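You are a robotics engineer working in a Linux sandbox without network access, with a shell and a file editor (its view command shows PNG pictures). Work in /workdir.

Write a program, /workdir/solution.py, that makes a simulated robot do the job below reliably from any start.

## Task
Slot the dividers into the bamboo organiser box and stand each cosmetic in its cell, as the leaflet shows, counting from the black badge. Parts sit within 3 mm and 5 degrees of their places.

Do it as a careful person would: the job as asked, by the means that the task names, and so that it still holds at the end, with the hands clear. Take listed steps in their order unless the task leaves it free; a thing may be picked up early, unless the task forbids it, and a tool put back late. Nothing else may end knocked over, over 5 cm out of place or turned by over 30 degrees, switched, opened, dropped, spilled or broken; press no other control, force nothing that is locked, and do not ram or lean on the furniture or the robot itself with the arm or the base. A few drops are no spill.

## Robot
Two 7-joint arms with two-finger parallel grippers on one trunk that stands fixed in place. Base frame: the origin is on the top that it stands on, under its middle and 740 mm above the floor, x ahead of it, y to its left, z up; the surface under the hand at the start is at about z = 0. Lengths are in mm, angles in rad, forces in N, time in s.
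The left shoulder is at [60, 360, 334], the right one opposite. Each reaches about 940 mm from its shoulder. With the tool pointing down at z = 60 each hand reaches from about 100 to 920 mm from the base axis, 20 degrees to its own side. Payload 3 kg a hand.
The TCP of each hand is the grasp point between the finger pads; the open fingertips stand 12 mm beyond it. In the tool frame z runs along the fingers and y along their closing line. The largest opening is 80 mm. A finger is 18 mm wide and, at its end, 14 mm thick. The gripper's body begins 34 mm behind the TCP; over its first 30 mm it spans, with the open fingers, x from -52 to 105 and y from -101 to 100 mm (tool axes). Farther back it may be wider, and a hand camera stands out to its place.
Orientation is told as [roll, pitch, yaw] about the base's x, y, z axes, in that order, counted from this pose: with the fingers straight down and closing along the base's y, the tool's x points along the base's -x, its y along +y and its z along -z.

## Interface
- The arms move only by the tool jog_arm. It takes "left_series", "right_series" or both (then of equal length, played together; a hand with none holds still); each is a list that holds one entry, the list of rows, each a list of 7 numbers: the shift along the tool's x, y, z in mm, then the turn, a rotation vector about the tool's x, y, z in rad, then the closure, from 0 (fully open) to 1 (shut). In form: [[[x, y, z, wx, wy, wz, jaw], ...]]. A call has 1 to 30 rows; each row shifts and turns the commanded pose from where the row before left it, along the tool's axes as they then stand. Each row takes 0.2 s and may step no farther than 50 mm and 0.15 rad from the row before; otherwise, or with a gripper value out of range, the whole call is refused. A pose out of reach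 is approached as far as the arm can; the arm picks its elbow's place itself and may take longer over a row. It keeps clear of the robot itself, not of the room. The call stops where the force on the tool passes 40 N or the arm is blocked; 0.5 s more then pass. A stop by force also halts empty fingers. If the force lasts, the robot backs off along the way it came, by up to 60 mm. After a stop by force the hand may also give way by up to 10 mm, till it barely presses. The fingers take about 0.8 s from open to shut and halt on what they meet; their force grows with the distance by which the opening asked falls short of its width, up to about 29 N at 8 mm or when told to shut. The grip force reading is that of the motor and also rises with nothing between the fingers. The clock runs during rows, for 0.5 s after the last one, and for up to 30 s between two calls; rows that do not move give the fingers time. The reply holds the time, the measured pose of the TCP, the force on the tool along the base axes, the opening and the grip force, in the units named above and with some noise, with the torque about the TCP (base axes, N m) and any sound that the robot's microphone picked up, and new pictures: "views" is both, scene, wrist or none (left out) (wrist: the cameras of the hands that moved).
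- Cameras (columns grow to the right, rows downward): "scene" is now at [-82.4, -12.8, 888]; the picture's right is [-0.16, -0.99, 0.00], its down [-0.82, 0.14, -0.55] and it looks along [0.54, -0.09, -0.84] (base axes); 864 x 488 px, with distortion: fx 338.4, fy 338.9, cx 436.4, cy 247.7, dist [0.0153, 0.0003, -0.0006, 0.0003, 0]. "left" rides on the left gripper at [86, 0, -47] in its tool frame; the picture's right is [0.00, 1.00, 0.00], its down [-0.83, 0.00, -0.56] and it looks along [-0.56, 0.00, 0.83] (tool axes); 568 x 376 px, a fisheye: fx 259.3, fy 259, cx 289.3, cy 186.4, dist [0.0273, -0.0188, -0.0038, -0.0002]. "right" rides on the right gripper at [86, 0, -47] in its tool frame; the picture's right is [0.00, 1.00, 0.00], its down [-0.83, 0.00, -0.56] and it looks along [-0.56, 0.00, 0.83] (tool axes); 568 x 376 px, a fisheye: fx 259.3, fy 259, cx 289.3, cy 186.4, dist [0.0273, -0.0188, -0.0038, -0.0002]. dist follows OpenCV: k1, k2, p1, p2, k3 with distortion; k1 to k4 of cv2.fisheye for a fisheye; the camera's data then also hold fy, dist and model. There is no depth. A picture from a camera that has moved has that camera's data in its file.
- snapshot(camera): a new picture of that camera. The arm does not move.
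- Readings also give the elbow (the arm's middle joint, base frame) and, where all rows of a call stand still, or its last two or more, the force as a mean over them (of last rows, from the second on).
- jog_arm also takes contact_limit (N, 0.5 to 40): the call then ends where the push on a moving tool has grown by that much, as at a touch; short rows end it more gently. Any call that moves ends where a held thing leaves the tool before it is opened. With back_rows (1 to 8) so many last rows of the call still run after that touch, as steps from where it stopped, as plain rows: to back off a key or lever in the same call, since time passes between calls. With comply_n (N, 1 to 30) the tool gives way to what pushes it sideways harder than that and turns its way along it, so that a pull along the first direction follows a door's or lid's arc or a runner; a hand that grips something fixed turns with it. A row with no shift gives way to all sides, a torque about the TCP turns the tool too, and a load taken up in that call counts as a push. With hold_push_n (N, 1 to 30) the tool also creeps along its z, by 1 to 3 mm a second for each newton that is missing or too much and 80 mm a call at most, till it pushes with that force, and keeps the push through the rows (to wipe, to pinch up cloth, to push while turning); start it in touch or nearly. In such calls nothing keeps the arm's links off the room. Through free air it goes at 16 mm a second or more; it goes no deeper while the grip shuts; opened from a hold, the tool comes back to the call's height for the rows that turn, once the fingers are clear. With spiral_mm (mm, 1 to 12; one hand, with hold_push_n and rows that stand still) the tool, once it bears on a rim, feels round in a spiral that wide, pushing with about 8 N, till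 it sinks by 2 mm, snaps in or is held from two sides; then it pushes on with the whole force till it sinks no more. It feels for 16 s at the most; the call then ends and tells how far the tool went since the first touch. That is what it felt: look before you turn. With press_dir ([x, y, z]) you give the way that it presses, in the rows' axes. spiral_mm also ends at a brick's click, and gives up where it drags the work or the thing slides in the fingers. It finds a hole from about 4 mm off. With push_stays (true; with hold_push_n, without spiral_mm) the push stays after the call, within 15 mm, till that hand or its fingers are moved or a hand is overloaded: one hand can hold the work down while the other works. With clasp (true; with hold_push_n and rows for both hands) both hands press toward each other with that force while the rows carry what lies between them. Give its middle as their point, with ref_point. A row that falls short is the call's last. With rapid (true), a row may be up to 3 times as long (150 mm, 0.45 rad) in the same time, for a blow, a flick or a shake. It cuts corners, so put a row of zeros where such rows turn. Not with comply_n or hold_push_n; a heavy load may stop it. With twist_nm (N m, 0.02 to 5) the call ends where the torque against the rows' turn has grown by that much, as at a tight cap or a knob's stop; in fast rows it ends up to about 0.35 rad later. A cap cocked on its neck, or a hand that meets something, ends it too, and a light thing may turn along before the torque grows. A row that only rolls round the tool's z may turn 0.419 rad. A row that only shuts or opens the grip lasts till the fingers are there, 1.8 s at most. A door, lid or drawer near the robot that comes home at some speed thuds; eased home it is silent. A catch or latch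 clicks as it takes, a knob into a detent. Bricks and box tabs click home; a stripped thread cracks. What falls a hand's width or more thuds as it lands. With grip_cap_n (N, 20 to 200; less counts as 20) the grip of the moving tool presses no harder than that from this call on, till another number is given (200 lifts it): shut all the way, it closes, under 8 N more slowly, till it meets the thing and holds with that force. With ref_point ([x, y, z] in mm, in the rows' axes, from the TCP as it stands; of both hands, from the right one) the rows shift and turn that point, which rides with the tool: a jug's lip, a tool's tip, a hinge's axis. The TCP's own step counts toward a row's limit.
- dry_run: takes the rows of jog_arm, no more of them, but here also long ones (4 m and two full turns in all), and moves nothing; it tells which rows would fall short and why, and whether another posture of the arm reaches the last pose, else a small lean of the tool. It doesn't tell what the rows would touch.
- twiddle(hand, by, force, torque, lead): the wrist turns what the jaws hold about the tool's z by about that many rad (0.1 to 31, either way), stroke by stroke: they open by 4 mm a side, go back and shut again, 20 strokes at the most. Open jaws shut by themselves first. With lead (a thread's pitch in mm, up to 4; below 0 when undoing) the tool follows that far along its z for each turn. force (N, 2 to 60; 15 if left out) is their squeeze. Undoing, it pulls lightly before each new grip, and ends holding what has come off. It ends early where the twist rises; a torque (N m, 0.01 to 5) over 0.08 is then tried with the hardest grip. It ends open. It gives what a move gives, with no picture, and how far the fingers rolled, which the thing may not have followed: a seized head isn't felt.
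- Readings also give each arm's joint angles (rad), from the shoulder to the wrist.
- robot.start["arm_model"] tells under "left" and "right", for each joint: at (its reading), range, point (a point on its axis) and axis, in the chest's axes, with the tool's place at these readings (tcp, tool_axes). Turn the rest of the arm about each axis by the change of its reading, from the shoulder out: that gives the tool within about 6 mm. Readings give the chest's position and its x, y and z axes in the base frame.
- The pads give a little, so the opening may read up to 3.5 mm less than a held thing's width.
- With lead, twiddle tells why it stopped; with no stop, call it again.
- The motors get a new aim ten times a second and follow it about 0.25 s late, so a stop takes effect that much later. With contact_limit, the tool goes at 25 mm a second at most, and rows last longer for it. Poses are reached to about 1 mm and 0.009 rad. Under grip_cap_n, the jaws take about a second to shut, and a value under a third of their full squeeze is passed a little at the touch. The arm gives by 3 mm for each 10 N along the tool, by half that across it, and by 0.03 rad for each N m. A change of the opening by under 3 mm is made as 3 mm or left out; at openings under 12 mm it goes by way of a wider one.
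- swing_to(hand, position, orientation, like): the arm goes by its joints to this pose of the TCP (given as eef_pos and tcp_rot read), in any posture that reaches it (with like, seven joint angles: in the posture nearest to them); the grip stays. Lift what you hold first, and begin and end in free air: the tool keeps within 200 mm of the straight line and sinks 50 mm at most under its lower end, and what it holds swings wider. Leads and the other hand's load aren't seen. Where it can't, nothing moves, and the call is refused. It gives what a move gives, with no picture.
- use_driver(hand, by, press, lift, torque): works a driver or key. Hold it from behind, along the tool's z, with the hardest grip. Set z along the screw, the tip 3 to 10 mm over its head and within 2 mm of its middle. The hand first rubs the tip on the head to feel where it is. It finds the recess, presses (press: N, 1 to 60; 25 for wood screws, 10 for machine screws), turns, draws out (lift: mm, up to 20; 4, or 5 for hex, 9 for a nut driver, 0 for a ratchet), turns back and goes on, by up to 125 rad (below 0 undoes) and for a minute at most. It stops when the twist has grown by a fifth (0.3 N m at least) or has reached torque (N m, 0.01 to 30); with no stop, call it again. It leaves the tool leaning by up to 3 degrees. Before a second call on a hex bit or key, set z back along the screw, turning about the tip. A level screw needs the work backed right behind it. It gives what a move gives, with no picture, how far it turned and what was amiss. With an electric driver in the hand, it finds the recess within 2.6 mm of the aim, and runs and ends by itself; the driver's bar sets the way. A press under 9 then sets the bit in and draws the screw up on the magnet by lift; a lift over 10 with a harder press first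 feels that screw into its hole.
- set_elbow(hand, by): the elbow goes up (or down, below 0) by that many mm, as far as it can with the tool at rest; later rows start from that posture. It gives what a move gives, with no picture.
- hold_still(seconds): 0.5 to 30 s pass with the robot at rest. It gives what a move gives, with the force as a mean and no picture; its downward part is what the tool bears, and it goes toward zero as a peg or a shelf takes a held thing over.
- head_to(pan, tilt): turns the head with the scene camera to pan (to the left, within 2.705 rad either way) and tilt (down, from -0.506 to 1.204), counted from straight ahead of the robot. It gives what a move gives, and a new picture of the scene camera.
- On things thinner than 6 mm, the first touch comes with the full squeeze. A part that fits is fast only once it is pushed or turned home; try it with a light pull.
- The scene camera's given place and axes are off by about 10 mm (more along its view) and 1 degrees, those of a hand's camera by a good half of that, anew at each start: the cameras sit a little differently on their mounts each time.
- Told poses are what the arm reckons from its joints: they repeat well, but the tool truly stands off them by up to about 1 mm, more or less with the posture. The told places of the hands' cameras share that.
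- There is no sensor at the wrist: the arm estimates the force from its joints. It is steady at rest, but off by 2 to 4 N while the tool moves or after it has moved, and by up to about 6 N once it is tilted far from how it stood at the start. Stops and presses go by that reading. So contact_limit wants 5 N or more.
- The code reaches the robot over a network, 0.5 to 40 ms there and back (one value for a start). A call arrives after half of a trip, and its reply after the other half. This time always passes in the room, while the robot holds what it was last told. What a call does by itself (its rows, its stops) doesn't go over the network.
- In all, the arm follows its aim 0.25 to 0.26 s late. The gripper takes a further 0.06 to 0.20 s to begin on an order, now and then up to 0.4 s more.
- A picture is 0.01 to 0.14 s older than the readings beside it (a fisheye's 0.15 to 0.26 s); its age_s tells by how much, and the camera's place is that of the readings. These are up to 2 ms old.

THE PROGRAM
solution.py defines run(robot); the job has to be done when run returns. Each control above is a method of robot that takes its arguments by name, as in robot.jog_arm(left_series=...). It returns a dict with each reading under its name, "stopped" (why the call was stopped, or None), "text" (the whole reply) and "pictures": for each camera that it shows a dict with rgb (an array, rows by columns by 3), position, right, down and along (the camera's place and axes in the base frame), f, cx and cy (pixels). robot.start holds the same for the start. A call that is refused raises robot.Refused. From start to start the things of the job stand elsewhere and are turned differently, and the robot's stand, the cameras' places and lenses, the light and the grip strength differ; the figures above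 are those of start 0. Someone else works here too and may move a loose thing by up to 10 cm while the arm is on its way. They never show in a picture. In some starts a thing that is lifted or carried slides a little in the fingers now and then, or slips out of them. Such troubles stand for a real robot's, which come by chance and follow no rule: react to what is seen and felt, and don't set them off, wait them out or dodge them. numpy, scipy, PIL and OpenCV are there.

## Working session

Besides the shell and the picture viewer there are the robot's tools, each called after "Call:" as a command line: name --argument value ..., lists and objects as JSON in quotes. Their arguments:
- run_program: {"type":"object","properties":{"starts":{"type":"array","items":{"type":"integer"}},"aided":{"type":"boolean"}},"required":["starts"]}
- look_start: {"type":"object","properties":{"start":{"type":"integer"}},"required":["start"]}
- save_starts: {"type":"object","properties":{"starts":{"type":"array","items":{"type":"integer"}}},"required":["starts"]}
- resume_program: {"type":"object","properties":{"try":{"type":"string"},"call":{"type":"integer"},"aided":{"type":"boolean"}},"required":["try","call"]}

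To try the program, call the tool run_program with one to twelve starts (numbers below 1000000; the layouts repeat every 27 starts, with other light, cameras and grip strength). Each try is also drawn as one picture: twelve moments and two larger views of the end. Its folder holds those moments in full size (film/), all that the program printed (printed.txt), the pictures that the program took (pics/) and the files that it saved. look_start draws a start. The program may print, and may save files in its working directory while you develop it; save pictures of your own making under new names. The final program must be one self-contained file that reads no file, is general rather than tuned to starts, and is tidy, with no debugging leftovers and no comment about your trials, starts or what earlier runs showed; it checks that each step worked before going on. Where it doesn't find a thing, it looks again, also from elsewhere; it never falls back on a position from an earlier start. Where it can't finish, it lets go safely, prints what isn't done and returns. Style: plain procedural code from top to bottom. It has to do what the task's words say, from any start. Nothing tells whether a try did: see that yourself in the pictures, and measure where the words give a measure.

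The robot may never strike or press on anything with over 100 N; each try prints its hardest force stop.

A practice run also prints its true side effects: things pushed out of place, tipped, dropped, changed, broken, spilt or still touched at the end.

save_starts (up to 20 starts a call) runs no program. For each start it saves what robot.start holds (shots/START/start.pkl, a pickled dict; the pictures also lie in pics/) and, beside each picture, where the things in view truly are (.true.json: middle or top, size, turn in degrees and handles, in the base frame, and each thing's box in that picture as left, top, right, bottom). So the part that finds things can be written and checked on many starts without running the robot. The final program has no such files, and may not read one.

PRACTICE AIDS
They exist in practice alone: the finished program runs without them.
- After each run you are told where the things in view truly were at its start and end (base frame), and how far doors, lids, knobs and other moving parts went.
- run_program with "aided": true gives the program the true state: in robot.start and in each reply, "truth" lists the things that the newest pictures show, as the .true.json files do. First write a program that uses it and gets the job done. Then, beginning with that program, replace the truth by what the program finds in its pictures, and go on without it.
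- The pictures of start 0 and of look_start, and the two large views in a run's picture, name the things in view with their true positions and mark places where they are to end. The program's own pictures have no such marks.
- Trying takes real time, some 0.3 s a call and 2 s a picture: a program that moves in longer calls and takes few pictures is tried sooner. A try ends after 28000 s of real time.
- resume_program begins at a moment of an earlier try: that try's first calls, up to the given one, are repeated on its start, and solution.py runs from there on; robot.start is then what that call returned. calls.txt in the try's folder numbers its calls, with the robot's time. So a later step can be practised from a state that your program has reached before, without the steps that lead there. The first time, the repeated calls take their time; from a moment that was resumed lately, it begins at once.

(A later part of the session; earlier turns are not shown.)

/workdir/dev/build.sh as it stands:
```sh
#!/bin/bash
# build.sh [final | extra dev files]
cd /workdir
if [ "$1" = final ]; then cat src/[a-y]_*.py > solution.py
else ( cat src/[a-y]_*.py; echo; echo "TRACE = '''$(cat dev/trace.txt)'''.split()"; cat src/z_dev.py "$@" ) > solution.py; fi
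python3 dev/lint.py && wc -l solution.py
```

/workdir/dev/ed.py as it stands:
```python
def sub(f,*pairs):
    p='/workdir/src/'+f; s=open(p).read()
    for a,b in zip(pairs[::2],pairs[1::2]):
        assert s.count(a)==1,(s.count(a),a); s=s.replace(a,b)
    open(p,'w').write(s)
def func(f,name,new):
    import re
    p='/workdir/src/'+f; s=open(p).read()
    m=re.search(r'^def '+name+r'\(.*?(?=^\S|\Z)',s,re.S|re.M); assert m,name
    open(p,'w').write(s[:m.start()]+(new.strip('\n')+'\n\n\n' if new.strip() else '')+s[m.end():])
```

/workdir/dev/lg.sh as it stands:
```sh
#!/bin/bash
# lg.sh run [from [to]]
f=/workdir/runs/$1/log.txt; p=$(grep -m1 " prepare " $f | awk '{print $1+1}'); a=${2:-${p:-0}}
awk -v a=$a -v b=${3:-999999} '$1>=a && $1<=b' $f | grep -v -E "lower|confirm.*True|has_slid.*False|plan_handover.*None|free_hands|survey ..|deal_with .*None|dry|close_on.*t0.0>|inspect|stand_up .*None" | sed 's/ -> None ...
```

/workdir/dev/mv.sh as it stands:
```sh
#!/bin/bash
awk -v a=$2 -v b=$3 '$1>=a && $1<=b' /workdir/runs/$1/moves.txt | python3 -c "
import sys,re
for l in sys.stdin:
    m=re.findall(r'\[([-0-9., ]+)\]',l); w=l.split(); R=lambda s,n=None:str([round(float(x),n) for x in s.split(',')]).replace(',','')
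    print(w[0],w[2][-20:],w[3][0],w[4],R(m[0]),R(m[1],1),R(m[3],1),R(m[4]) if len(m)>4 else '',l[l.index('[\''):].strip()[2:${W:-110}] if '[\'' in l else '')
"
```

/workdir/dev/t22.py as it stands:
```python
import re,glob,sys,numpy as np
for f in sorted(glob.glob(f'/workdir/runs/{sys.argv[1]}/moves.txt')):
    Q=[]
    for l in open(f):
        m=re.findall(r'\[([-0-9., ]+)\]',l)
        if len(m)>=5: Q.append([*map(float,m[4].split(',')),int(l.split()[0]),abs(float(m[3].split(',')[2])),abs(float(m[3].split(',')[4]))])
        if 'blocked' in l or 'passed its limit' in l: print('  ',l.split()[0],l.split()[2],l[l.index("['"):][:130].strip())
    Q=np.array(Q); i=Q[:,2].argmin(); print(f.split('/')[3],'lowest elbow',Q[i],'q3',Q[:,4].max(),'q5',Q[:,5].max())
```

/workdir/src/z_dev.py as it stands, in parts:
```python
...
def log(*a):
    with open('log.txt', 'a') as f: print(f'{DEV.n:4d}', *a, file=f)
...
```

Call:
run_program --starts '[55,22]' --aided true

```text
start 55: the program ran to its end; ended at 1359 s after 809 calls; force stops 0; side effects: none; picture: runs/060_start55/film.png
truly, at the start (base frame, mm): bamboo organiser box middle [467.0, -28.0, 29.0], turned 135.0 degrees; long divider middle [672.0, -148.0, 26.0], turned 135.0 degrees; long divider middle [633.0, -187.0, 26.0], turned 135.0 degrees; short divider middle [590.0, -230.0, 26.0], turned 135.0 degrees; short divider middle [552.0, -269.0, 26.0], turned 135.0 degrees; short divider middle [513.0, -308.0, 26.0], turned 135.0 degrees; nail varnish middle [297.0, 113.0, 45.0], turned 135.0 degrees; nail varnish middle [240.0, -42.0, 45.0], turned 135.0 degrees; nail varnish middle [400.0, 117.0, 45.0], turned 135.0 degrees; nail varnish middle [244.0, 60.0, 45.0], turned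 135.0 degrees; lipstick tube middle [301.0, 216.0, 46.0], turned 135.0 degrees; lipstick tube middle [293.0, 11.0, 46.0], turned 135.0 degrees; lipstick tube middle [191.0, 7.0, 46.0], turned 135.0 degrees; balm stick middle [194.0, 110.0, 39.0], turned 135.0 degrees; balm stick middle [346.0, 64.0, 39.0], turned 135.0 degrees; balm stick middle [350.0, 166.0, 39.0], turned 135.0 degrees
truly, at the end (base frame, mm): bamboo organiser box middle [466.0, -28.0, 29.0], turned 135.0 degrees; long divider middle [480.0, -14.0, 32.0], turned 135.0 degrees; long divider middle [452.0, -43.0, 32.0], turned 135.0 degrees; short divider middle [466.0, -28.0, 32.0], turned -134.0 degrees; short divider middle [495.0, -56.0, 32.0], turned 45.0 degrees; short divider middle [438.0, 0.0, 32.0], turned 45.0 degrees; nail varnish middle [481.0, -99.0, 51.0], turned 134.0 degrees; nail varnish middle [452.0, -70.0, 51.0], turned 157.0 degrees; nail varnish middle [424.0, -44.0, 51.0], turned 135.0 degrees; nail varnish middle [396.0, -14.0, 51.0], turned 132.0 degrees; lipstick tube middle [509.0, -69.0, 52.0], turned 128.0 degrees; lipstick tube middle [481.0, -43.0, 52.0], turned 125.0 degrees; lipstick tube middle [424.0, 12.0, 52.0], turned 114.0 degrees; balm stick middle [537.0, -43.0, 45.0], turned 83.0 degrees; balm stick middle [480.0, 14.0, 45.0], turned 149.0 degrees; balm stick middle [452.0, 43.0, 45.0], turned 130.0 degrees
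All parts are in place.

start 22: the program ran to its end; ended at 1616 s after 1012 calls; force stops 0; side effects: organiser lipstick pink on the floor; picture: runs/060_start22/film.png
truly, at the start (base frame, mm): bamboo organiser box middle [560.0, -100.0, 29.0], turned 90.0 degrees; long divider middle [620.0, -330.0, 26.0], turned 90.0 degrees; long divider middle [565.0, -330.0, 26.0], turned 90.0 degrees; short divider middle [505.0, -330.0, 26.0], turned 90.0 degrees; short divider middle [450.0, -330.0, 26.0], turned 90.0 degrees; short divider middle [395.0, -330.0, 26.0], turned 90.0 degrees; nail varnish middle [540.0, 120.0, 45.0], turned 90.0 degrees; nail varnish middle [390.0, 50.0, 45.0], turned 90.0 degrees; nail varnish middle [615.0, 50.0, 45.0], turned 90.0 degrees; nail varnish middle [465.0, 120.0, 45.0], turned 90.0 degrees; lipstick tube middle [615.0, 190.0, 46.0], turned 90.0 degrees; lipstick tube middle [465.0, 50.0, 46.0], turned 90.0 degrees; lipstick tube middle [390.0, 120.0, 46.0], turned 90.0 degrees; balm stick middle [465.0, 190.0, 39.0], turned 90.0 degrees; balm stick middle [540.0, 50.0, 39.0], turned 90.0 degrees; balm stick middle [615.0, 120.0, 39.0], turned 90.0 degrees
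truly, at the end (base frame, mm): bamboo organiser box middle [561.0, -101.0, 29.0], turned 89.0 degrees; long divider middle [581.0, -101.0, 32.0], turned 89.0 degrees; long divider middle [541.0, -100.0, 32.0], turned 89.0 degrees; short divider middle [561.0, -101.0, 32.0], turned -1.0 degrees; short divider middle [560.0, -141.0, 32.0], turned 179.0 degrees; short divider middle [561.0, -61.0, 32.0], turned 180.0 degrees; nail varnish middle [519.0, -161.0, 51.0], turned 93.0 degrees; nail varnish middle [521.0, -121.0, 51.0], turned 96.0 degrees; nail varnish middle [521.0, -82.0, 51.0], turned 85.0 degrees; nail varnish middle [522.0, -41.0, 51.0], turned 93.0 degrees; lipstick tube middle [560.0, -121.0, 52.0], turned 115.0 degrees; lipstick tube middle [561.0, -41.0, 52.0], turned 114.0 degrees; balm stick middle [600.0, -161.0, 45.0], turned 89.0 degrees; balm stick middle [601.0, -82.0, 45.0], turned 90.0 degrees; balm stick middle [601.0, -41.0, 45.0], turned 121.0 degrees; peg middle [425.0, 400.0, 8.0], turned 80.0 degrees
Setback: the teal varnish slipped out of the fingers.
Setback: the pink lipstick slipped out of the fingers.
Setback: the pink lipstick is not in sight.
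Setback: the pink lipstick is not in sight.
Not in place: pink lipstick.
```

```bash
cd /workdir && python3 dev/t22.py '060*'; N=90 W=150 dev/lg.sh 060_start22 | grep -E "pink|teal|measure_grip"; grep -n "pink" runs/060_start22/log.txt | cut -c1-140 | head
```

```text
060_start22 lowest elbow [2.63e+02 1.26e+02 4.38e+02 9.84e+02 2.00e-01 2.00e-01] q3 0.9 q5 1.0
060_start55 lowest elbow [ 3.23e+02 -2.91e+02  5.15e+02  1.80e+02  1.00e-01  0.00e+00] q3 0.8 q5 1.3
 189 measure_grip long <[ 573.3 -100.5 129. ] y-4.8 t27.2> err[-0.7 0.5 2. ] true y-5.0 t27 -> True m [0.52 0.69 0.96 0.96]
 247 measure_grip short <[558.5 -98.7 127.2] y48.2 t7.4> err[-1.5 0.3 1.2] true y48.0 t7 -> True m [0.37 0.52 0.71 0.71]
 287 measure_grip short <[ 560.2 -140.4 133.8] y-7.0 t3.4> err[-1.8 0.6 2.8] true y-7.0 t3 -> True m [0.45 0.42 0.67 0.67]
 326 measure_grip short <[560.4 -62.6 125. ] y-130.8 t0.4> err[-0.6 -0.6 0. ] true y-131.0 t1 -> True m [0.51 0.42 0.75 0.75]
 383 measure_grip purple varnish <[516.4 -80.2 149. ] y-118.3 t1.7> err[-0.6 -0.2 0. ] true y171.0 t1 -> True m [0.36 0.44 0.52 0.48]
 423 measure_grip red varnish <[ 524.7 -161.5 145.9] y56.8 t11.3> err[-0.3 -0.5 -0.1] true y157.0 t10 -> True m [0.46 0.45 0.46 0.46]
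 441 ERR deal_with the teal varnish slipped out of the fingers
 486 locate teal varnish <[390.4 51.1 44.9] y-130.0 t0.0> err[-0.6 0.1 -0.1] true y94.0 t0 m [0.97 0.48 0.48]
 518 measure_grip yellow varnish <[517.5 -41.4 146.8] y109.1 t2.7> err[-0.5 -0.4 -0.2] true y173.0 t2 -> True m [0.34 0.38 0.6 0.62]
 577 measure_grip red lipstick <[ 555.7 -121.2 146. ] y-155.9 t8.0> err[-1.3 -0.2 0. ] true y163.0 t9 -> True m [0.23 0.34 0.33 0.35]
 614 measure_grip orange lipstick <[555.6 -42.2 148.7] y-16.1 t8.8> err[-0.4 -0.2 -1.3] true y166.0 t9 -> True m [0.38 0.4 0.49 0.57]
 633 INJECT pink lipstick swivel 0.01 slide 4.7 x -0.2
 635 ERR deal_with the pink lipstick slipped out of the fingers
 733 locate pink lipstick None m [0. 0. 0. 0.]
 733 ERR deal_with the pink lipstick is not in sight
 832 locate pink lipstick None m [0.27 0.4 0.18 0.35]
 832 ERR deal_with the pink lipstick is not in sight
 904 measure_grip blue balm <[605.4 -82.4 142.1] y-22.7 t13.2> err[ 0.4 -0.4 0.1] true y158.0 t13 -> True m [0.26 0.35 0.28 0.35]
 941 measure_grip yellow balm <[607.2 -42.1 143.2] y85.0 t13.9> err[ 0.2 -0.1 -0.8] true y161.0 t13 -> True m [0. 0.32 0. 0. ]
 978 measure_grip green balm <[ 602.7 -162.9 138.9] y-13.4 t2.9> err[ 0.7 -0.9 -0.1] true y151.0 t2 -> True m [0.32 0.32 0.37 0.4 ]
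9: 126    locate pink lipstick <[614.9 189.4  45.9] y-10.7 t0.0> err[-0.1 -0.6 -0.1] true y90.0 t0 -> None m [0.93]
111: 631    close_on pink lipstick <[614.9 189.9  45.9] y-10.7 t0.0> err[-0.1 -0.1 -0.1] true y90.0 t0 -> None m [0.83 0.8 ]
112: 633 INJECT pink lipstick swivel 0.01 slide 4.7 x -0.2
113: 635 ERR deal_with the pink lipstick slipped out of the fingers
115: 733    locate pink lipstick None  -> None m [0. 0. 0. 0.]
117: 733 ERR deal_with the pink lipstick is not in sight
119: 832    locate pink lipstick None  -> None m [0.27 0.4  0.18 0.35]
121: 832 ERR deal_with the pink lipstick is not in sight
```

```bash
cd /workdir && python3 - <<'E'
import glob,re,os
tot=lost=runs=sl=0
for d in sorted(glob.glob('runs/0*_start*')):
    if not os.path.exists(d+'/printed.txt'): continue
    t=open(d+'/printed.txt').read(); lg=open(d+'/log.txt').read() if os.path.exists(d+'/log.txt') else ''
    if 'in place' not in t: continue
    inj=len(re.findall(r'INJECT \w+ (?:varnish|lipstick|balm) [0-9]',lg))
    s=re.findall(r'the (\w+ (?:varnish|lipstick|balm)) slipped',t); l=set(re.findall(r'the (\w+ (?:varnish|lipstick|balm)) is not in sight',t))
    if inj: print('   inj',d[5:],inj,len(s),l); continue
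    runs+=1; tot+=len(s); lost+=len(l); sl+=bool('slipped' in t)
    if s: print(d[5:],s,l,t.strip().split('\n')[-1][:60])
print(runs,sl,tot,lost)
E
dev/mv.sh 060_start22 631 637 | cut -c1-260
```

```text
020_start11 ['yellow varnish'] set() All parts are in place.
020_start12 ['yellow varnish', 'yellow varnish'] set() All parts are in place.
021_start12 ['green balm'] set() All parts are in place.
027_start20 ['green balm'] set() All parts are in place.
   inj 028_start23 1 1 set()
   inj 028_start24 2 4 set()
   inj 028_start28 1 1 set()
   inj 035_start28 2 3 set()
   inj 037_start26 7 9 set()
044_start60 ['orange lipstick'] set() All parts are in place.
045_start55 ['yellow varnish', 'pink lipstick'] set() All parts are in place.
045_start638 ['yellow balm'] set() All parts are in place.
046_start749 ['orange lipstick'] set() All parts are in place.
   inj 050_start1310 5 5 {'red lipstick', 'purple varnish'}
051_start1422 ['pink lipstick', 'pink lipstick'] set() All parts are in place.
051_start1759 ['blue balm'] set() All parts are in place.
052_start47 ['pink lipstick'] set() All parts are in place.
053_start2107 ['teal varnish', 'yellow varnish', 'green balm'] set() All parts are in place.
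053_start2344 ['pink lipstick', 'blue balm'] set() All parts are in place.
054_start142 ['green balm', 'green balm'] set() All parts are in place.
057_start35 ['blue balm'] set() All parts are in place.
   inj 058_start34 4 7 {'green balm'}
   inj 058_start47 6 9 set()
060_start22 ['teal varnish', 'pink lipstick'] {'pink lipstick'} Not in place: pink lipstick.
68 26 24 2
631 _up/pick_up/close_on l 1 [616 189 76] [0.0 0.0 -1.0] [0.4 0.5 -0.1 2.1 0.1 0.6 -0.7] [272 279 569] 
632 with/pick_up/pick_up l 6 [615 189 131] [0.0 0.0 -1.0] [0.4 0.4 -0.1 2.1 0.0 0.7 -0.7] [244 290 594] 
633 pt/deal_with/pick_up l 3 [615 189 152] [-0.0 0.0 -1.0] [0.4 0.4 -0.1 2.1 0.1 0.7 -0.7] [234 296 603] 
635 up/hover_over/travel l 15 [604 121 176] [-0.0 0.0 -1.0] [0.5 0.3 -0.1 2.0 0.0 0.8 -0.6] [225 281 605] stopped in row 4 (left hand): the held thing left the tool; the commanded pose is now the measured one']
636 look/park/travel l 21 [620 570 370] [0.0 0.0 -0.0] [0.0 0.1 -0.4 1.8 0.1 1.2 -0.4] [179 389 637] heard: thud, thud']
```

```bash
cd /workdir && cat src/a_model.py src/e_setup.py
```

```text
"""Slots the dividers into the bamboo organiser and stands each cosmetic in its cell.

The hand cameras are calibrated on the rim of the empty box, the plan is read from the leaflet
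and the parts are found by fitting their shapes to pictures. Lengths are in mm, angles in rad,
and a pose is a 4 x 4 matrix. `job` holds all that is known of the robot and the table.
"""
import contextlib
import itertools
from types import SimpleNamespace

import cv2
import numpy as np
from scipy import ndimage, optimize
from scipy.spatial import KDTree
from scipy.spatial.transform import Rotation

UP = np.array([0.0, 0.0, 1.0])
POINT_DOWN = np.diag([-1.0, 1.0, -1.0, 1.0])

# The box has its origin in the middle of its rim and its badge on the -y wall.
BOX_HEIGHT = 42.0
BOX_DEPTH = 36.0
BOX_OUTER = (84.0, 64.0)
BOX_INNER = (78.0, 58.0)
CELLS = [(x, y) for y in (40, 0, -40) for x in (-60, -20, 20, 60)]
STEPS = ("long divider", "short divider", "varnish", "lipstick", "balm")

# Dividers: half length, colour, notches along the length, the edge they open to, slots (x, y, yaw).
DIVIDERS = {
    "long divider": (77.5, "white", (-40, 0, 40), 1, [(0, 20, 0), (0, -20, 0)]),
    "short divider": (57.5, "black", (-20, 20), -1, [(x, 0, np.pi / 2) for x in (0, -40, 40)]),
}
KIT = [(kind, colour) for kind, colours in (("varnish", "red teal purple yellow"), ("lipstick", "pink red orange"),
                                            ("balm", "green blue yellow")) for colour in colours.split()]
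# Cosmetics: the profile from foot to top as (radius, height, colour of the stretch up to there).
PROFILES = {
    "varnish": [(0, 0, None), (13.6, 0, "own"), (14.9, 29, "own"), (8.2, 38, "own"),
                (8.2, 74, "black"), (0, 74, "black")],
    "lipstick": [(0, 0, None), (10.6, 0, "own"), (12.2, 26, "own"), (11.6, 32.3, "gold"),
                 (11.5, 76, "own"), (0, 76, "own")],
    "balm": [(0, 0, None), (14.7, 0, "white"), (14.7, 30, "white"), (14.1, 30.5, "white"),
             (14.1, 59.5, "own"), (11.5, 62, "own"), (0, 62, "own")],
}
# Ranges of hue (degrees) and saturation, in a picture that is balanced on the mat.
HUES = {"pink": (-45, 0, 0.3, 0.6), "red": (-14, 12, 0.53, 1), "orange": (11, 34, 0.53, 1),
        "yellow": (30, 70, 0.4, 1), "green": (85, 145, 0.25, 1), "teal": (150, 203, 0.2, 1),
        "blue": (205, 257, 0.25, 1), "purple": (255, 314, 0.33, 1), "gold": (8, 60, 0.3, 1)}
# Colour labels are bits, so that a pixel of doubtful colour can carry two.
LABELS = {name: 1 << i for i, name in enumerate(["mat", "white", "black", "glare", *HUES])}
MAT_COLOUR = np.array([1.112, 0.890, 1.0])

# The hand camera's place in the tool frame, and its line of sight clear of the fingers.
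EYE = np.array([86.0, 0.0, -47.0])
SIGHT = np.array([-0.37, 0.0, 0.93])
REST_POSTURE = [-0.35, 0.1, 0.0, 1.9, 0.0, 1.15, -0.35]
MOST_LEAN = 0.85

# How freely a fit may shift along and turn about three axes.
FIXED = (0.5, 0.5, 0.01, 1e-4, 1e-4, 0.003)
ON_TABLE = (30, 30, 0.01, 1e-4, 1e-4, 0.3)
IN_SLOT = (0.5, 0.5, 3, 0.01, 0.03, 0.003)
SWIVELLING = (3, 2, 6, 0.01, 0.2, 0.01)
SLIDING = (0.1, 1.0, 4, 0.01, 0.001, 0.01)
SETTLING = (1, 0.5, 0.5, 0.005, 0.005, 0.005)
ANY_WAY = (10, 10, 10, 0.4, 0.4, 0.4)
# Confidence in a fit: enough to go by, and enough to look no further.
LIKELY, SURE = 0.25, 0.42
MOST_TRIES = 14


# ---------------------------------------------------------------- geometry

def pose(place=(0, 0, 0), turn=(0, 0, 0)):
    frame = np.eye(4)
    frame[:3, :3] = Rotation.from_rotvec(turn).as_matrix()
    frame[:3, 3] = place
    return frame


def tool_pose(place, yaw, pitch=0.0, roll=0.0):
    return pose(place, (0, 0, yaw)) @ pose(turn=(roll, pitch, 0)) @ POINT_DOWN


def out_of(frame, points):
    return np.asarray(points) @ frame[:3, :3].T + frame[:3, 3]


def into(frame, points):
    return (points - frame[:3, 3]) @ frame[:3, :3]


def between(first, second):
    """The second pose as seen from the first."""
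    return np.linalg.solve(first, second)


def unit(vectors):
    return vectors / (np.linalg.norm(vectors, axis=-1, keepdims=True) + 1e-9)


def turn_of(frame):
    return Rotation.from_matrix(frame[:3, :3]).as_rotvec()


def yaw_of(frame):
    return np.arctan2(frame[1, 0], frame[0, 0])


def tilt_of(frame):
    return np.arccos(np.clip(frame[2, 2], -1, 1))


def wrapped(angle):
    return (angle + np.pi) % (2 * np.pi) - np.pi


def spaced(low, high, step):
    return np.linspace(low, high, int(np.ceil(abs(high - low) / step)) + 1)


def lattice(xs, ys, zs):
    return np.stack(np.meshgrid(xs, ys, zs, indexing="ij"), -1).astype(float)


def block_points(low, high, step):
    return lattice(*[spaced(a, b, step) for a, b in zip(low, high)]).reshape(-1, 3)


# ---------------------------------------------------------------- shapes

def new_thing(kind, colour, blocks, skin, edges, sides=(), seams=(), **more):
    """A thing's shape in its own frame.

    blocks: corner pairs that enclose it. skin: rows of point, normal and label. edges: rows of
    point, the normals of the two faces that meet there and label. sides: rows of height, radius
    and label along a round wall. seams: rows of point and the label above it where colours meet.
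    """
    return SimpleNamespace(
        kind=kind, colour=colour, blocks=np.array(blocks, float), skin=np.array(skin, float),
        edges=np.array(edges, float), sides=np.array(sides, float).reshape(-1, 3),
        seams=np.array(seams, float).reshape(-1, 4),
        pose=None, last_seen=None, goal=None, placed=False, crowded=False, tries=0, doubted=0, **more)


def new_obstacle(kind, low, high, step, frame):
    thing = new_thing(kind, None, [(low, high)], block_points(low, high, step), [])
    thing.pose = frame
    return thing


def new_box():
    (a, b), (c, d) = BOX_OUTER, BOX_INNER
    walls = [((x0, y0, -BOX_HEIGHT), (x1, y1, 0)) for x0, x1, y0, y1 in
             ((-a, a, -b, -d), (-a, a, d, b), (-a, -c, -d, d), (c, a, -d, d))]
    edges = []
    for (half_x, half_y), facing in ((BOX_OUTER, 1), (BOX_INNER, -1)):
        for side in (-1, 1):
            edges += [(x, side * half_y, 0, 0, side * facing, 0, *UP, 0)
                      for x in spaced(4 - half_x, half_x - 4, 3)]
            edges += [(side * half_x, y, 0, side * facing, 0, 0, *UP, 0)
                      for y in spaced(4 - half_y, half_y - 4, 3)]
    skin = np.vstack([block_points(*wall, 6) for wall in walls])
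    return new_thing("box", "bamboo", walls, skin, edges)


def new_divider(kind):
    half, colour, notches, notch_side, _ = DIVIDERS[kind]
    label = LABELS[colour]
    skin, edges = [], []
    for x in spaced(3 - half, half - 3, 5):
        whole = min(abs(x - notch) for notch in notches) > 5
        for side in (-1, 1):
            if whole or side != notch_side:
                skin.append((x, 0, 18 * side, 0, 0, side, label))
                for face in (-1, 1):
                    skin += [(x, 2 * face, z * side, 0, face, 0, label) for z in (4, 13)]
                    edges.append((x, 2 * face, 18 * side, 0, face, 0, 0, 0, side, label))
    for end, side in itertools.product((-1, 1), repeat=2):
        skin += [(end * half, 0, z * side, end, 0, 0, label) for z in (4, 10, 16)]
        edges += [(end * half, 2 * side, z, end, 0, 0, 0, side, 0, label) for z in spaced(-15, 15, 3)]
        for y in spaced(-1, 1, 0.4):
            edges += [(end * half, y, 16.5 * side, end, 0, 0, end, 0, side, label),
                      (end * (half - 1.5), y, 18 * side, end, 0, side, 0, 0, side, label)]
    return new_thing(kind, colour, [((-half, -2, -18), (half, 2, 18))], skin, edges,
                     height=36.0, half=half, neck=4.0)


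def new_cosmetic(kind, colour):
    profile = PROFILES[kind]
    height = profile[-1][1]
    corners = np.array([(radius, z - height / 2) for radius, z, _ in profile])
    normals = unit(np.diff(corners, axis=0))[:, ::-1] * (1, -1)
    spokes = [np.array([[np.cos(a), 0], [np.sin(a), 0], [0, 1]]) for a in np.arange(20) * np.pi / 10]
    blocks, skin, edges, sides, seams = [], [], [], [], []
    for i, (low, high, normal) in enumerate(zip(corners, corners[1:], normals)):
        label = LABELS[profile[i + 1][2].replace("own", colour)]
        count = int(np.ceil(np.linalg.norm(high - low) / 6))
        for share in (np.arange(count) + 0.5) / count:
            skin += [(*spoke @ (low + share * (high - low)), *spoke @ normal, label) for spoke in spokes]
        if high[1] > low[1]:
            radius = (low[0] + high[0]) / 2
            blocks.append(((-radius, -radius, low[1]), (radius, radius, high[1])))
        if normal[0] > 0.99:
            sides += [(z, np.interp(z, corners[:, 1], corners[:, 0]), label)
                      for z in spaced(low[1] + 2, high[1] - 2, 3)]
        if i and normals[i - 1] @ (high - low) < 0:
            edges += [(*spoke @ low, *spoke @ normals[i - 1], *spoke @ normal, label) for spoke in spokes]
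        if i and profile[i][2] != profile[i + 1][2]:
            seams += [(*spoke @ low, label) for spoke in spokes]
    return new_thing(kind, colour, blocks, skin, edges, sides, seams,
                     height=float(height), half=corners[:, 0].max(), neck=2 * sides[-1][1])


def hand_blocks(gap):
    """The gripper with its camera and wrist, in the tool frame."""
    blocks = [((-20, -101, -55), (20, 101, -34)), ((-25, -101, -75), (25, 101, -55)),
              ((-31, -101, -105), (31, 101, -75)), ((-52, -18, -92), (-25, 18, -42)),
              ((74, -14, -85), (108, 14, -41)), ((25, -8, -100), (80, 8, -64)),
              ((-52, -52, -280), (52, 52, -105))]
    for thick, low, high in ((14, -8, 12), (17, -13, -8), (21, -19, -13), (26, -34, -19)):
        blocks += [((-9.5, gap / 2, low), (9.5, gap / 2 + thick, high)),
                   ((-9.5, -gap / 2 - thick, low), (9.5, -gap / 2, high))]
    return np.array(blocks, float)


def hand_skin(gap):
    return np.vstack([block_points(low, high, max(8, min(high - low) / 4)) for low, high in hand_blocks(gap)])


def name_of(thing):
    return f"{thing.colour} {thing.kind}"


def others(job, *left_out):
    """All things whose place is known, but for the given ones."""
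    return [thing for thing in (job.box, *job.parts, *job.fixtures, *(arm.hand for arm in job.arms))
            if thing.pose is not None and not any(thing is other for other in left_out)]


# ---------------------------------------------------------------- the mat, the box and the leaflet

def table_grid(height, step):
    return lattice(np.arange(0, 1000, step), np.arange(-750, 750, step), [height])[:, :, 0]


def spot_mat(job, views):
    """Finds the mat. Its frame has x along its length and y toward the robot."""
    grid = table_grid(job.level, 4)
    mask = ndimage.binary_opening(label_share(views, grid, LABELS["mat"]) > 0.4, iterations=2)
    patches, count = ndimage.label(ndimage.binary_dilation(mask, iterations=3))
    if not count:
        return False
    largest = mask & (patches == np.bincount(patches[mask]).argmax())
    middle, size, angle = cv2.minAreaRect(grid[largest][:, :2].astype(np.float32))
    if min(size) < 200:
        return False
    yaw = (np.radians(angle) + (size[0] < size[1]) * np.pi / 2) % np.pi
    job.mat, job.mat_half = pose((*middle, job.level), (0, 0, yaw)), np.sort(size)[::-1] / 2
    return True


def spot_box(job, views):
    """The rough pose of the box: a bamboo-coloured frame with no bamboo round it."""
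    step = 3
    grid = table_grid(job.level + BOX_HEIGHT, step)
    bamboo = count = 0
    for view in views:
        colours, valid = colours_at(view, grid), labels_at(view, grid)[1]
        warmth = (colours[..., 1] - colours[..., 2]) / (np.abs(colours).mean(-1) + 0.05)
        bamboo, count = bamboo + valid * np.clip((warmth - 0.08) / 0.12, 0, 1), count + valid
    bamboo = bamboo / np.maximum(count, 1)
    window = lattice(*[np.arange(-120, 121, step)] * 2, [0])[:, :, 0]
    best, frame = 0.4, None
    for yaw in np.arange(0, np.pi, 0.05):
        beyond = (np.abs(into(pose(turn=(0, 0, yaw)), window)[..., :2]) - BOX_OUTER).max(-1)
        wall, outside = (beyond > -9) & (beyond <= 0), (beyond > 0) & (beyond < 10)
        score = cv2.filter2D(bamboo, -1, wall / wall.sum() - outside / outside.sum()) * on_mat(job, grid, 40)
        if score.max() > best:
            best, frame = score.max(), pose(grid.reshape(-1, 3)[score.argmax()], (0, 0, yaw))
    return frame


def find_workplace(job):
    """Finds the mat and the box with the head camera, or else with the hand cameras."""
    for arm in job.arms:
        park(job, arm)
    for pan, tilt in ((None, None), (0, 1.0), (0.5, 0.95), (-0.5, 0.95)):
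        reply = job.robot.snapshot(camera="scene") if pan is None else job.robot.head_to(pan=pan, tilt=tilt)
        views = [new_view(reply["pictures"]["scene"], new_camera())]
        job.box.pose = spot_box(job, views) if spot_mat(job, views) else None
        if job.box.pose is not None:
            return
    views = [view for y in (-250, 0, 250) for x in (420, 580)
             for view in look(job, np.array([x, y, job.level]), 0, 0.25, 420)]
    job.box.pose = spot_box(job, views) if views and spot_mat(job, views) else None
    if job.box.pose is None:
        raise RuntimeError("the box was not found")


def calibrate(job, arm):
    """Learns how the hand's camera sits from views all round the box."""
    box = job.box
    for attempt in range(3):
        easy = easy_yaw(arm, box.pose[:3, 3]) + 0.2 * attempt
        views = look(job, box.pose[:3, 3], easy - 1.6, 0.3, 240 + 40 * attempt, [arm])
        rough = spot_box(job, views) if views else None
        if rough is None:
            find_workplace(job)
            continue
        box.pose = rough
        for turn, pitch, distance, roll, aside in ((-1.4, 0, 150, 0, 0), (-0.7, 0, 190, 0.3, -70),
                                                   (0, 0.5, 190, -0.3, 70), (0.3, 0.1, 190, 0, 110),
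                                                   (0.8, 0.1, 190, 0, -110), (1.6, 0, 150, 0, 0)):
            views += look(job, rough[:3, 3], easy + turn, pitch, distance, [arm], roll, aside)
        fit_mount(job, views, arm.camera)
        if len(views) >= 4 and all(fit(job, [view], box, box.pose, FIXED, [2])[1] > 0.7 for view in views):
            return box.pose[2, 3]
        arm.camera.mount, box.pose = np.eye(4), rough
    raise RuntimeError(f"the {arm.name} camera could not be calibrated")


def find_badge(job):
    """Turns the box's frame so that the badge is on its -y wall."""
    box = job.box
    for pitch, turn in ((-0.2, 0), (-0.35, 0.4), (-0.1, -0.4), (0, 0)):
        contrast = {}
        for side in (-1, 1):
            wall = out_of(box.pose, lattice(np.arange(-50, 51, 2), [side * BOX_OUTER[1]], [-23, -20, -17])[:, 0])
            middle, flanks = np.abs(np.arange(-50, 51, 2)) < 20, np.abs(np.arange(-50, 51, 2)) > 28
            for view in look(job, wall.mean((0, 1)), yaw_of(box.pose) - side * np.pi / 2 + turn, pitch, 210):
                colours = colours_at(view, wall).mean(1)
                warmth, visible = colours[:, 1] - colours[:, 2], in_sight(job, view, wall[:, 1], box)
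                if min((visible & middle).sum(), (visible & flanks).sum()) > 4:
                    contrast[side] = 1 - np.median(warmth[visible & middle]) / max(
                        np.median(warmth[visible & flanks]), 0.02)
        marked = [side for side in (-1, 1) if contrast.get(side, 0.45) > contrast.get(-side, 0.45) + 0.3]
        if marked:
            box.pose = box.pose @ pose(turn=(0, 0, np.pi * (marked[0] > 0)))
            return
    raise RuntimeError("the badge was not found")


def match_cells(colours):
    """Gives each cosmetic its cell from the plan's colours by cell, radius (mm) and angle, or None."""
    middle, ring, floor = (np.median(zone, axis=(1, 2)) for zone in
                           (colours[:, :6], colours[:, 10:13], colours[:, 18:21, 4::8]))
    contrast = np.linalg.norm(np.log((middle + 0.05) / (floor + 0.05)), axis=1)
    capped = np.ptp(middle, axis=1) < 0.5 * np.ptp(ring, axis=1)
    hue, saturation = hue_and_saturation(np.where(capped[:, None], ring, middle)[None])
    costs = np.vstack([np.abs(hue - np.mean(HUES[colour][:2])) + 30 * np.abs(saturation - np.mean(HUES[colour][2:]))
                       + 50 * (capped != (kind == "varnish")) + 200 * np.maximum(0.3 - contrast, 0)
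                       for kind, colour in KIT])
    rows, cells = optimize.linear_sum_assignment(costs)
    if costs[rows, cells].max() > 40 or np.delete(contrast, cells).max() > contrast[cells].min():
        return None
    return [CELLS[cell] for cell in cells]


def read_plan(view, sheet):
    """Looks near the given plane for the drawing of the box from above, which has the badge's
    wall at the bottom. Gives the cell of each cosmetic and the drawing's corners, or None."""
    step = 0.6
    grid = out_of(sheet, lattice(np.arange(-450, 450, step), np.arange(330, -60, -step), [0])[:, :, 0])
    grid = grid.transpose(1, 0, 2)
    image, valid = np.maximum(colours_at(view, grid), 0), labels_at(view, grid)[1]
    saturation = hue_and_saturation(cv2.GaussianBlur(image, (0, 0), 1))[1]
    target = np.float32([(-1, 1), (1, 1), (1, -1), (-1, -1)]) * np.float32(BOX_OUTER)
    angles = np.arange(32) * np.pi / 16
    discs = np.array(CELLS)[:, None, None] + np.arange(21)[:, None, None] * np.c_[np.cos(angles), np.sin(angles)]
    for least in (0.28, 0.34, 0.22, 0.4, 0.46):
        ink = cv2.morphologyEx(np.uint8((saturation > least) & valid), cv2.MORPH_CLOSE, np.ones((5, 5)))
        ink = cv2.morphologyEx(ink, cv2.MORPH_OPEN, np.ones((5, 5)))
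        for contour in cv2.findContours(ink, cv2.RETR_LIST, cv2.CHAIN_APPROX_NONE)[0]:
            corners = quadrilateral(contour[:, 0]) if 2000 < cv2.contourArea(contour) * step ** 2 < 16000 else None
            if corners is None:
                continue
            warp = cv2.getPerspectiveTransform(target, corners)
            pixels = cv2.perspectiveTransform(discs.reshape(len(CELLS), -1, 2), warp).astype(np.float32)
            plan = match_cells(cv2.remap(image, pixels, None, cv2.INTER_LINEAR).reshape(*discs.shape[:3], 3))
            if plan:
                return plan, out_of(sheet, np.c_[corners * (step, -step) + (-450, 330), np.zeros(4)])
    return None


def quadrilateral(contour):
    """The corners of a contour with four straight sides, clockwise from the top left, or None."""
    rough = contour[[np.argmax(contour @ way) for way in ((-1, -1), (1, -1), (1, 1), (-1, 1))]]
    lines, straight = [], 0
    for start, end in zip(rough, np.roll(rough, -1, axis=0)):
        near = contour[np.abs((contour - start) @ (unit(end - start)[::-1] * (1, -1))) < 4]
        along_x, along_y, x, y = cv2.fitLine(near.astype(np.float32), cv2.DIST_L1, 0, 0.01, 0.01).ravel()
        lines.append((along_y, -along_x, along_x * y - along_y * x))
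        straight += len(near)
    corners = np.cross(np.roll(lines, 1, axis=0), lines)
    if straight < 0.75 * len(contour) or np.abs(corners[:, 2]).min() < 0.8:
        return None
    return (corners[:, :2] / corners[:, 2:]).astype(np.float32)


def crossing(eyes, points):
    """The point nearest to the rays from the eyes through the points."""
    across = [np.eye(3) - np.outer(ray, ray) for ray in unit(np.array(points) - eyes)]
    return np.linalg.solve(sum(across), sum(matrix @ eye for matrix, eye in zip(across, eyes)))


def read_leaflet(job):
    """Looks along the mat's edges for the leaflet and reads its plan, until two views agree."""
    for side, share in itertools.product((1, -1), (0.4, 0, -0.4, 0.75, -0.75)):
        edge = job.mat @ pose((0, side * (job.mat_half[1] + 30), 0), (0, 0, np.pi * (side < 0)))
        sheet, facing = edge @ pose(turn=(1.03, 0, 0)), yaw_of(edge) + np.pi / 2
        first = look(job, out_of(sheet, (share * job.mat_half[0], 90, 0)), facing, -0.45, 280)
        seen = read_plan(first[0], sheet) if first else None
        if not seen:
            continue
        readings = []
        for turn in (-0.3, 0.3, 0, -0.15, 0.15):
            for view in look(job, seen[1].mean(0), facing + turn, -0.45, 200):
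                plan, corners = read_plan(view, sheet) or (None, None)
                readings.append((plan, view.pose[:3, 3], corners))
                _, eyes, outlines = zip(*[reading for reading in readings if reading[0] == plan])
                if plan and len(eyes) == 2:
                    add_leaflet(job, np.array([crossing(np.array(eyes), pair) for pair in zip(*outlines)]))
                    return plan
    raise RuntimeError("the leaflet could not be read")


def add_leaflet(job, corners):
    """Makes an obstacle of the sheet that has its plan at these corners."""
    along = (corners[1] + corners[2] - corners[0] - corners[3]) * (1, 1, 0)
    slope = np.arcsin(unit(corners[0] + corners[1] - corners[2] - corners[3])[2])
    frame = pose(corners.mean(0), (0, 0, np.arctan2(along[1], along[0]))) @ pose(turn=(slope, 0, 0))
    job.fixtures.append(new_obstacle("leaflet", (-380, -75, -4), (70, 255, 8), 12, frame))


def overview(job, turn=0.0):
    """Pictures of the whole mat from over both of its long edges."""
    views = []
    for share, side in ((0.25, -1), (0.7, -1), (0.7, 1), (0.25, 1), (-0.2, 1), (-0.65, 1), (-0.65, -1), (-0.2, -1)):
        target = out_of(job.mat, (share * job.mat_half[0], 20 * side, 20))
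        views += look(job, target, yaw_of(job.mat) - side * np.pi / 2 + turn, -0.1, 290)
    if not views:
        raise RuntimeError("no hand camera gets a view of the mat")
    return views
```

```bash
cd /workdir && sed -n 1,120p src/c_search.py; sed -n 131,190p src/c_search.py
```

```text
# ---------------------------------------------------------------- finding parts

def label_share(views, points, labels):
    """For each point, the share of the views showing it in which it has its label."""
    hits = count = 0
    for view in views:
        seen, valid = labels_at(view, points)
        hits, count = hits + (valid & (seen & labels > 0)), count + valid
    return hits / np.maximum(count, min(len(views), 3))


def on_mat(job, points, margin):
    return (np.abs(into(job.mat, points)[..., :2]) < job.mat_half + margin).all(-1)


def over_box(job, points, margin=0):
    return (np.abs(into(job.box.pose, points)[..., :2]) < np.add(BOX_OUTER, margin)).all(-1)


def inside(things, points, margin):
    """Which points lie within any of the things."""
    within = np.zeros(len(points), bool)
    for thing in things:
        local = into(thing.pose, points)[:, None]
        within |= ((local > thing.blocks[:, 0] - margin) & (local < thing.blocks[:, 1] + margin)).all(2).any(1)
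    return within


def foot_of(part, frame):
    return out_of(frame, part.edges[:, :3])[:, 2].min()


def floor_at(job, points):
    """The height of the table, the mat or the box's floor under these points."""
    return job.level + np.where(over_box(job, points), BOX_HEIGHT - BOX_DEPTH, -8.0 * ~on_mat(job, points, 0))


def is_upright(part):
    return part.pose is not None and tilt_of(part.pose) < 0.07


def discount_table(job, views):
    """The table is pale too, so beside the mat only what is much brighter counts as white."""
    angles = np.arange(120) * np.pi / 60
    border = np.clip(1.5 * np.c_[np.cos(angles), np.sin(angles), 0 * angles], -1, 1)
    edge, table = (out_of(job.mat, border * (*(job.mat_half + margin), 0)) for margin in (-3, 18))
    for view in views:
        values = colours_at(view, table[None])[0].max(1)[labels_at(view, table)[1]]
        if len(values):
            beside = cv2.fillPoly(np.ones(view.valid.shape), [np.int32(project(view, edge))], 0) > 0
            view.labels[beside & (view.image.max(-1) < 1.17 * np.median(values))] &= ~np.uint16(LABELS["white"])


def guess_poses(job, views, part, near=None):
    """A few rough poses at which the part would cover pixels of its colours in all views:
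    standing or lying anywhere, or in any attitude near a given place."""
    half = job.mat_half + (70 if part.kind in DIVIDERS else 150)
    grid = out_of(job.mat, block_points((*-half, 3), (*half, 63), 6))
    if near is not None:
        grid = grid[np.linalg.norm((grid - near)[:, :2], axis=1) < 110]
    grid = grid[label_share(views, grid, LABELS[part.colour]) > 0.25]
    grid = grid[~inside(others(job, part), grid, 3)]
    if not len(grid):
        return []
    _, patch, crowd = np.unique(grid[:, :2] // 40, axis=0, return_inverse=True, return_counts=True)
    weight = label_share(views, grid, LABELS[part.colour]) ** 6 / np.sqrt(crowd[patch.ravel()] + 10)
    dice, count = job.dice, 4000
    skin = dice.choice(part.skin, 48, replace=False)
    halo = skin[:16, :3] + 9 * skin[:16, 3:6] + 9 * unit(skin[:16, :3] / part.blocks.max((0, 1)))
    probes, labels = np.vstack([skin[:, :3] - 2 * skin[:, 3:6], halo]), np.r_[skin[:, 6], skin[:16, 6]].astype(int)

    def rate(places, turns):
        points = places[:, None] + probes @ turns.transpose(0, 2, 1)
        share = label_share(views, points, labels)
        return (share * (points[..., 2] > floor_at(job, points) - 2))[:, :48].mean(1) - 0.7 * share[:, 48:].mean(1)

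    angles = dice.uniform((-np.pi, -0.6, -np.pi), (np.pi, 0.6, np.pi), (count, 3))
    resting, lying = dice.random(count) < (1 if near is None else 0.3), dice.random(count) < 0.5
    angles[resting, 0], angles[resting, 1] = lying[resting] * np.pi / 2, 0
    turns = Rotation.from_euler("xyz", angles).as_matrix()
    anchors = dice.choice(part.skin[part.skin[:, 6] == LABELS[part.colour], :3], count) * (0.4, 0.4, 1)
    places = dice.choice(grid, count, p=weight / weight.sum()) - (turns @ anchors[..., None])[..., 0]
    places[resting, 2] = (floor_at(job, places) + np.where(lying, *part.blocks.max((0, 1))[1:]))[resting]
    scores = rate(places, turns)
    for stride, kept in zip(np.geomspace(8, 0.7, 50), np.geomspace(400, 60, 50).astype(int)):
        best = np.argsort(-scores)[:kept]
        places, turns, scores, resting = places[best], turns[best], scores[best], resting[best]
        steps = dice.normal(0, stride, (kept, 3, 2)) * (dice.random((kept, 3, 2)) < 0.4)
        steps[:, 0] *= 3 if part.kind in DIVIDERS else 1
        steps = turns @ steps
        steps[resting] *= [(1, 0), (1, 0), (0, 1)]
        new_places, new_turns = places + steps[..., 0], Rotation.from_rotvec(steps[..., 1] / 35).as_matrix() @ turns
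        new_scores = rate(new_places, new_turns)
        better = new_scores >= scores
        places[better], turns[better], scores[better] = new_places[better], new_turns[better], new_scores[better]
    guesses = []
    for i in np.argsort(-scores):
        if all(np.linalg.norm(places[i] - guess[:3, 3]) > (20 if near is None else 5) for guess in guesses):
            guesses.append(pose(places[i], Rotation.from_matrix(turns[i]).as_rotvec()))
    return guesses[:6]


def right_way_up(job, views, part, frame):
    """Of a divider's pose and the same upside down, the one whose notches show in the pictures."""
    _, _, notches, side, _ = DIVIDERS[part.kind]
    probes = np.array([[(x + aside, 0, side * z) for aside in (0, -9, 9)] for x in notches for z in (5, 8, 11, 14)])

    def notch_contrast(candidate):
        contrast = [0.0]
        for view in views:
            points = out_of(candidate, probes + (0, np.sign(into(candidate, view.pose[:3, 3])[1]), 0))
            colours = colours_at(view, points)[in_sight(job, view, points[:, 0], part)]
            if abs(unit(into(candidate, view.pose[:3, 3]))[1]) > 0.3:
                contrast += list(np.linalg.norm(colours[:, 1:] - colours[:, :1], axis=2).min(1))
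        return np.median(contrast)

    return max((frame, frame @ pose(turn=(np.pi, 0, 0))), key=lambda candidate: (
        notch_contrast(candidate) + 0.03 * candidate[2, 2]))



def refit(job, views, part, frame, spread, reaches=(6, 4, 3, 2, 2)):
    """Fits a part to the views. Gives the confidence in the fit, from 0 to 1, and the pose."""
    frame, match = fit(job, views, part, frame, spread, reaches)
    if part.kind in DIVIDERS:
        frame = right_way_up(job, views, part, frame)
    core = out_of(frame, part.skin[:, :3] - 2 * part.skin[:, 3:6])
    buried = np.mean(inside(others(job, part, *job.fixtures), core, 0.5) | (core[:, 2] < floor_at(job, core) - 1))
    return match * (likeness(job, views, part, frame) or 0) * max(1 - 3 * buried, 0), frame


def surest(fits):
    return max(fits, key=lambda found: found[0])


def find_ends(job, views, part, confidence, frame):
    """A divider's long edges also match when it is shifted lengthwise, so this tries such shifts."""
    shifts = range(-40, 41, 8) if part.kind in DIVIDERS and confidence > 0.12 else ()
    return surest([(confidence, frame),
                   *(refit(job, views, part, frame @ pose((x, 0, 0)), ON_TABLE) for x in shifts)])


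def best_fit(job, views, part, guesses):
    """The best fit near any of the guesses, with a leaning toward poses at rest."""
    def freely(start):
        confidence, frame = refit(job, views, part, start, ANY_WAY, (10, 7, 5, 4, 3, 2, 2))
        return 0.88 * confidence, frame

    rolls = np.arange(4 if part.kind in DIVIDERS else 1) * np.pi / 4
    fits = [(0.0, None)]
    for guess in guesses:
        fits.append(surest(freely(guess @ pose(turn=(roll, 0, 0))) for roll in rolls))
        fits.append(freely(fits[-1][1]))
        fits += [refit(job, views, part, at_rest(job, part, start), ON_TABLE) for start in (guess, fits[-1][1])]
    return find_ends(job, views, part, *surest(fits))


def candidates(job, views, part):
    """Where the part may stand or lie, as pairs of confidence and pose."""
    def nearest(frame):
        return sorted(views, key=lambda view: np.linalg.norm(view.pose[:3, 3] - frame[:3, 3]))[:5]

    fits = [refit(job, nearest(guess), part, guess, ON_TABLE) for guess in guess_poses(job, views, part)]
    if fits:
        fits.append(find_ends(job, nearest(surest(fits)[1]), part, *surest(fits)))
    return [(confidence * newness(job, part, frame), frame) for confidence, frame in fits]


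def newness(job, part, frame):
    """Discounts a look-alike beside the mat that has been lying there all along."""
    if on_mat(job, frame[:3, 3], -8):
        return 1.0
    return max(1 - 2 * (likeness(job, job.first_views, part, frame) or 0), 0.3)
```

```bash
cd /workdir && python3 - <<'E'
exec(open('dev/ed.py').read())
sub('e_setup.py','for attempt in range(3)','for retry in range(3)','0.2 * attempt','0.2 * retry','40 * attempt','40 * retry')
E
dev/build.sh final && cp solution.py dev/final_v4.py && awk 'length>120' solution.py | wc -l; grep -n -i -E "truth|open\(|pickle|start [0-9]|debug" solution.py; python3 -c "import ast;ast.parse(open('/workdir/solution.py').read())"; grep -n -B3 "^# ------" solution.py | head -50 | cut -c1-70
```

```text
unused: []
1850 solution.py
0
68-MOST_TRIES = 14
69-
70-
71:# ---------------------------------------------------------------- 
--
126-    return lattice(*[spaced(a, b, step) for a, b in zip(low, high)
127-
128-
129:# ----------------------------------------------------------------
--
237-            if thing.pose is not None and not any(thing is other f
238-
239-
240:# ----------------------------------------------------------------
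--
327-    return visible
328-
329-
330:# ----------------------------------------------------------------
--
457-    return np.exp(np.average(np.log(shares), weights=np.sqrt(count
458-
459-
460:# ----------------------------------------------------------------
--
642-    return max(1 - 2 * (likeness(job, job.first_views, part, frame
643-
644-
645:# ----------------------------------------------------------------
--
917-    return []
918-
919-
920:# ----------------------------------------------------------------
--
1123-    return views
1124-
1125-
1126:# ---------------------------------------------------------------
--
1253-        part.placed = confirm(job, views, part)
1254-
1255-
1256:# ---------------------------------------------------------------
--
1546-    part.pose = at_rest(job, part, part.pose)
1547-
1548-
1549:# ---------------------------------------------------------------
--
```

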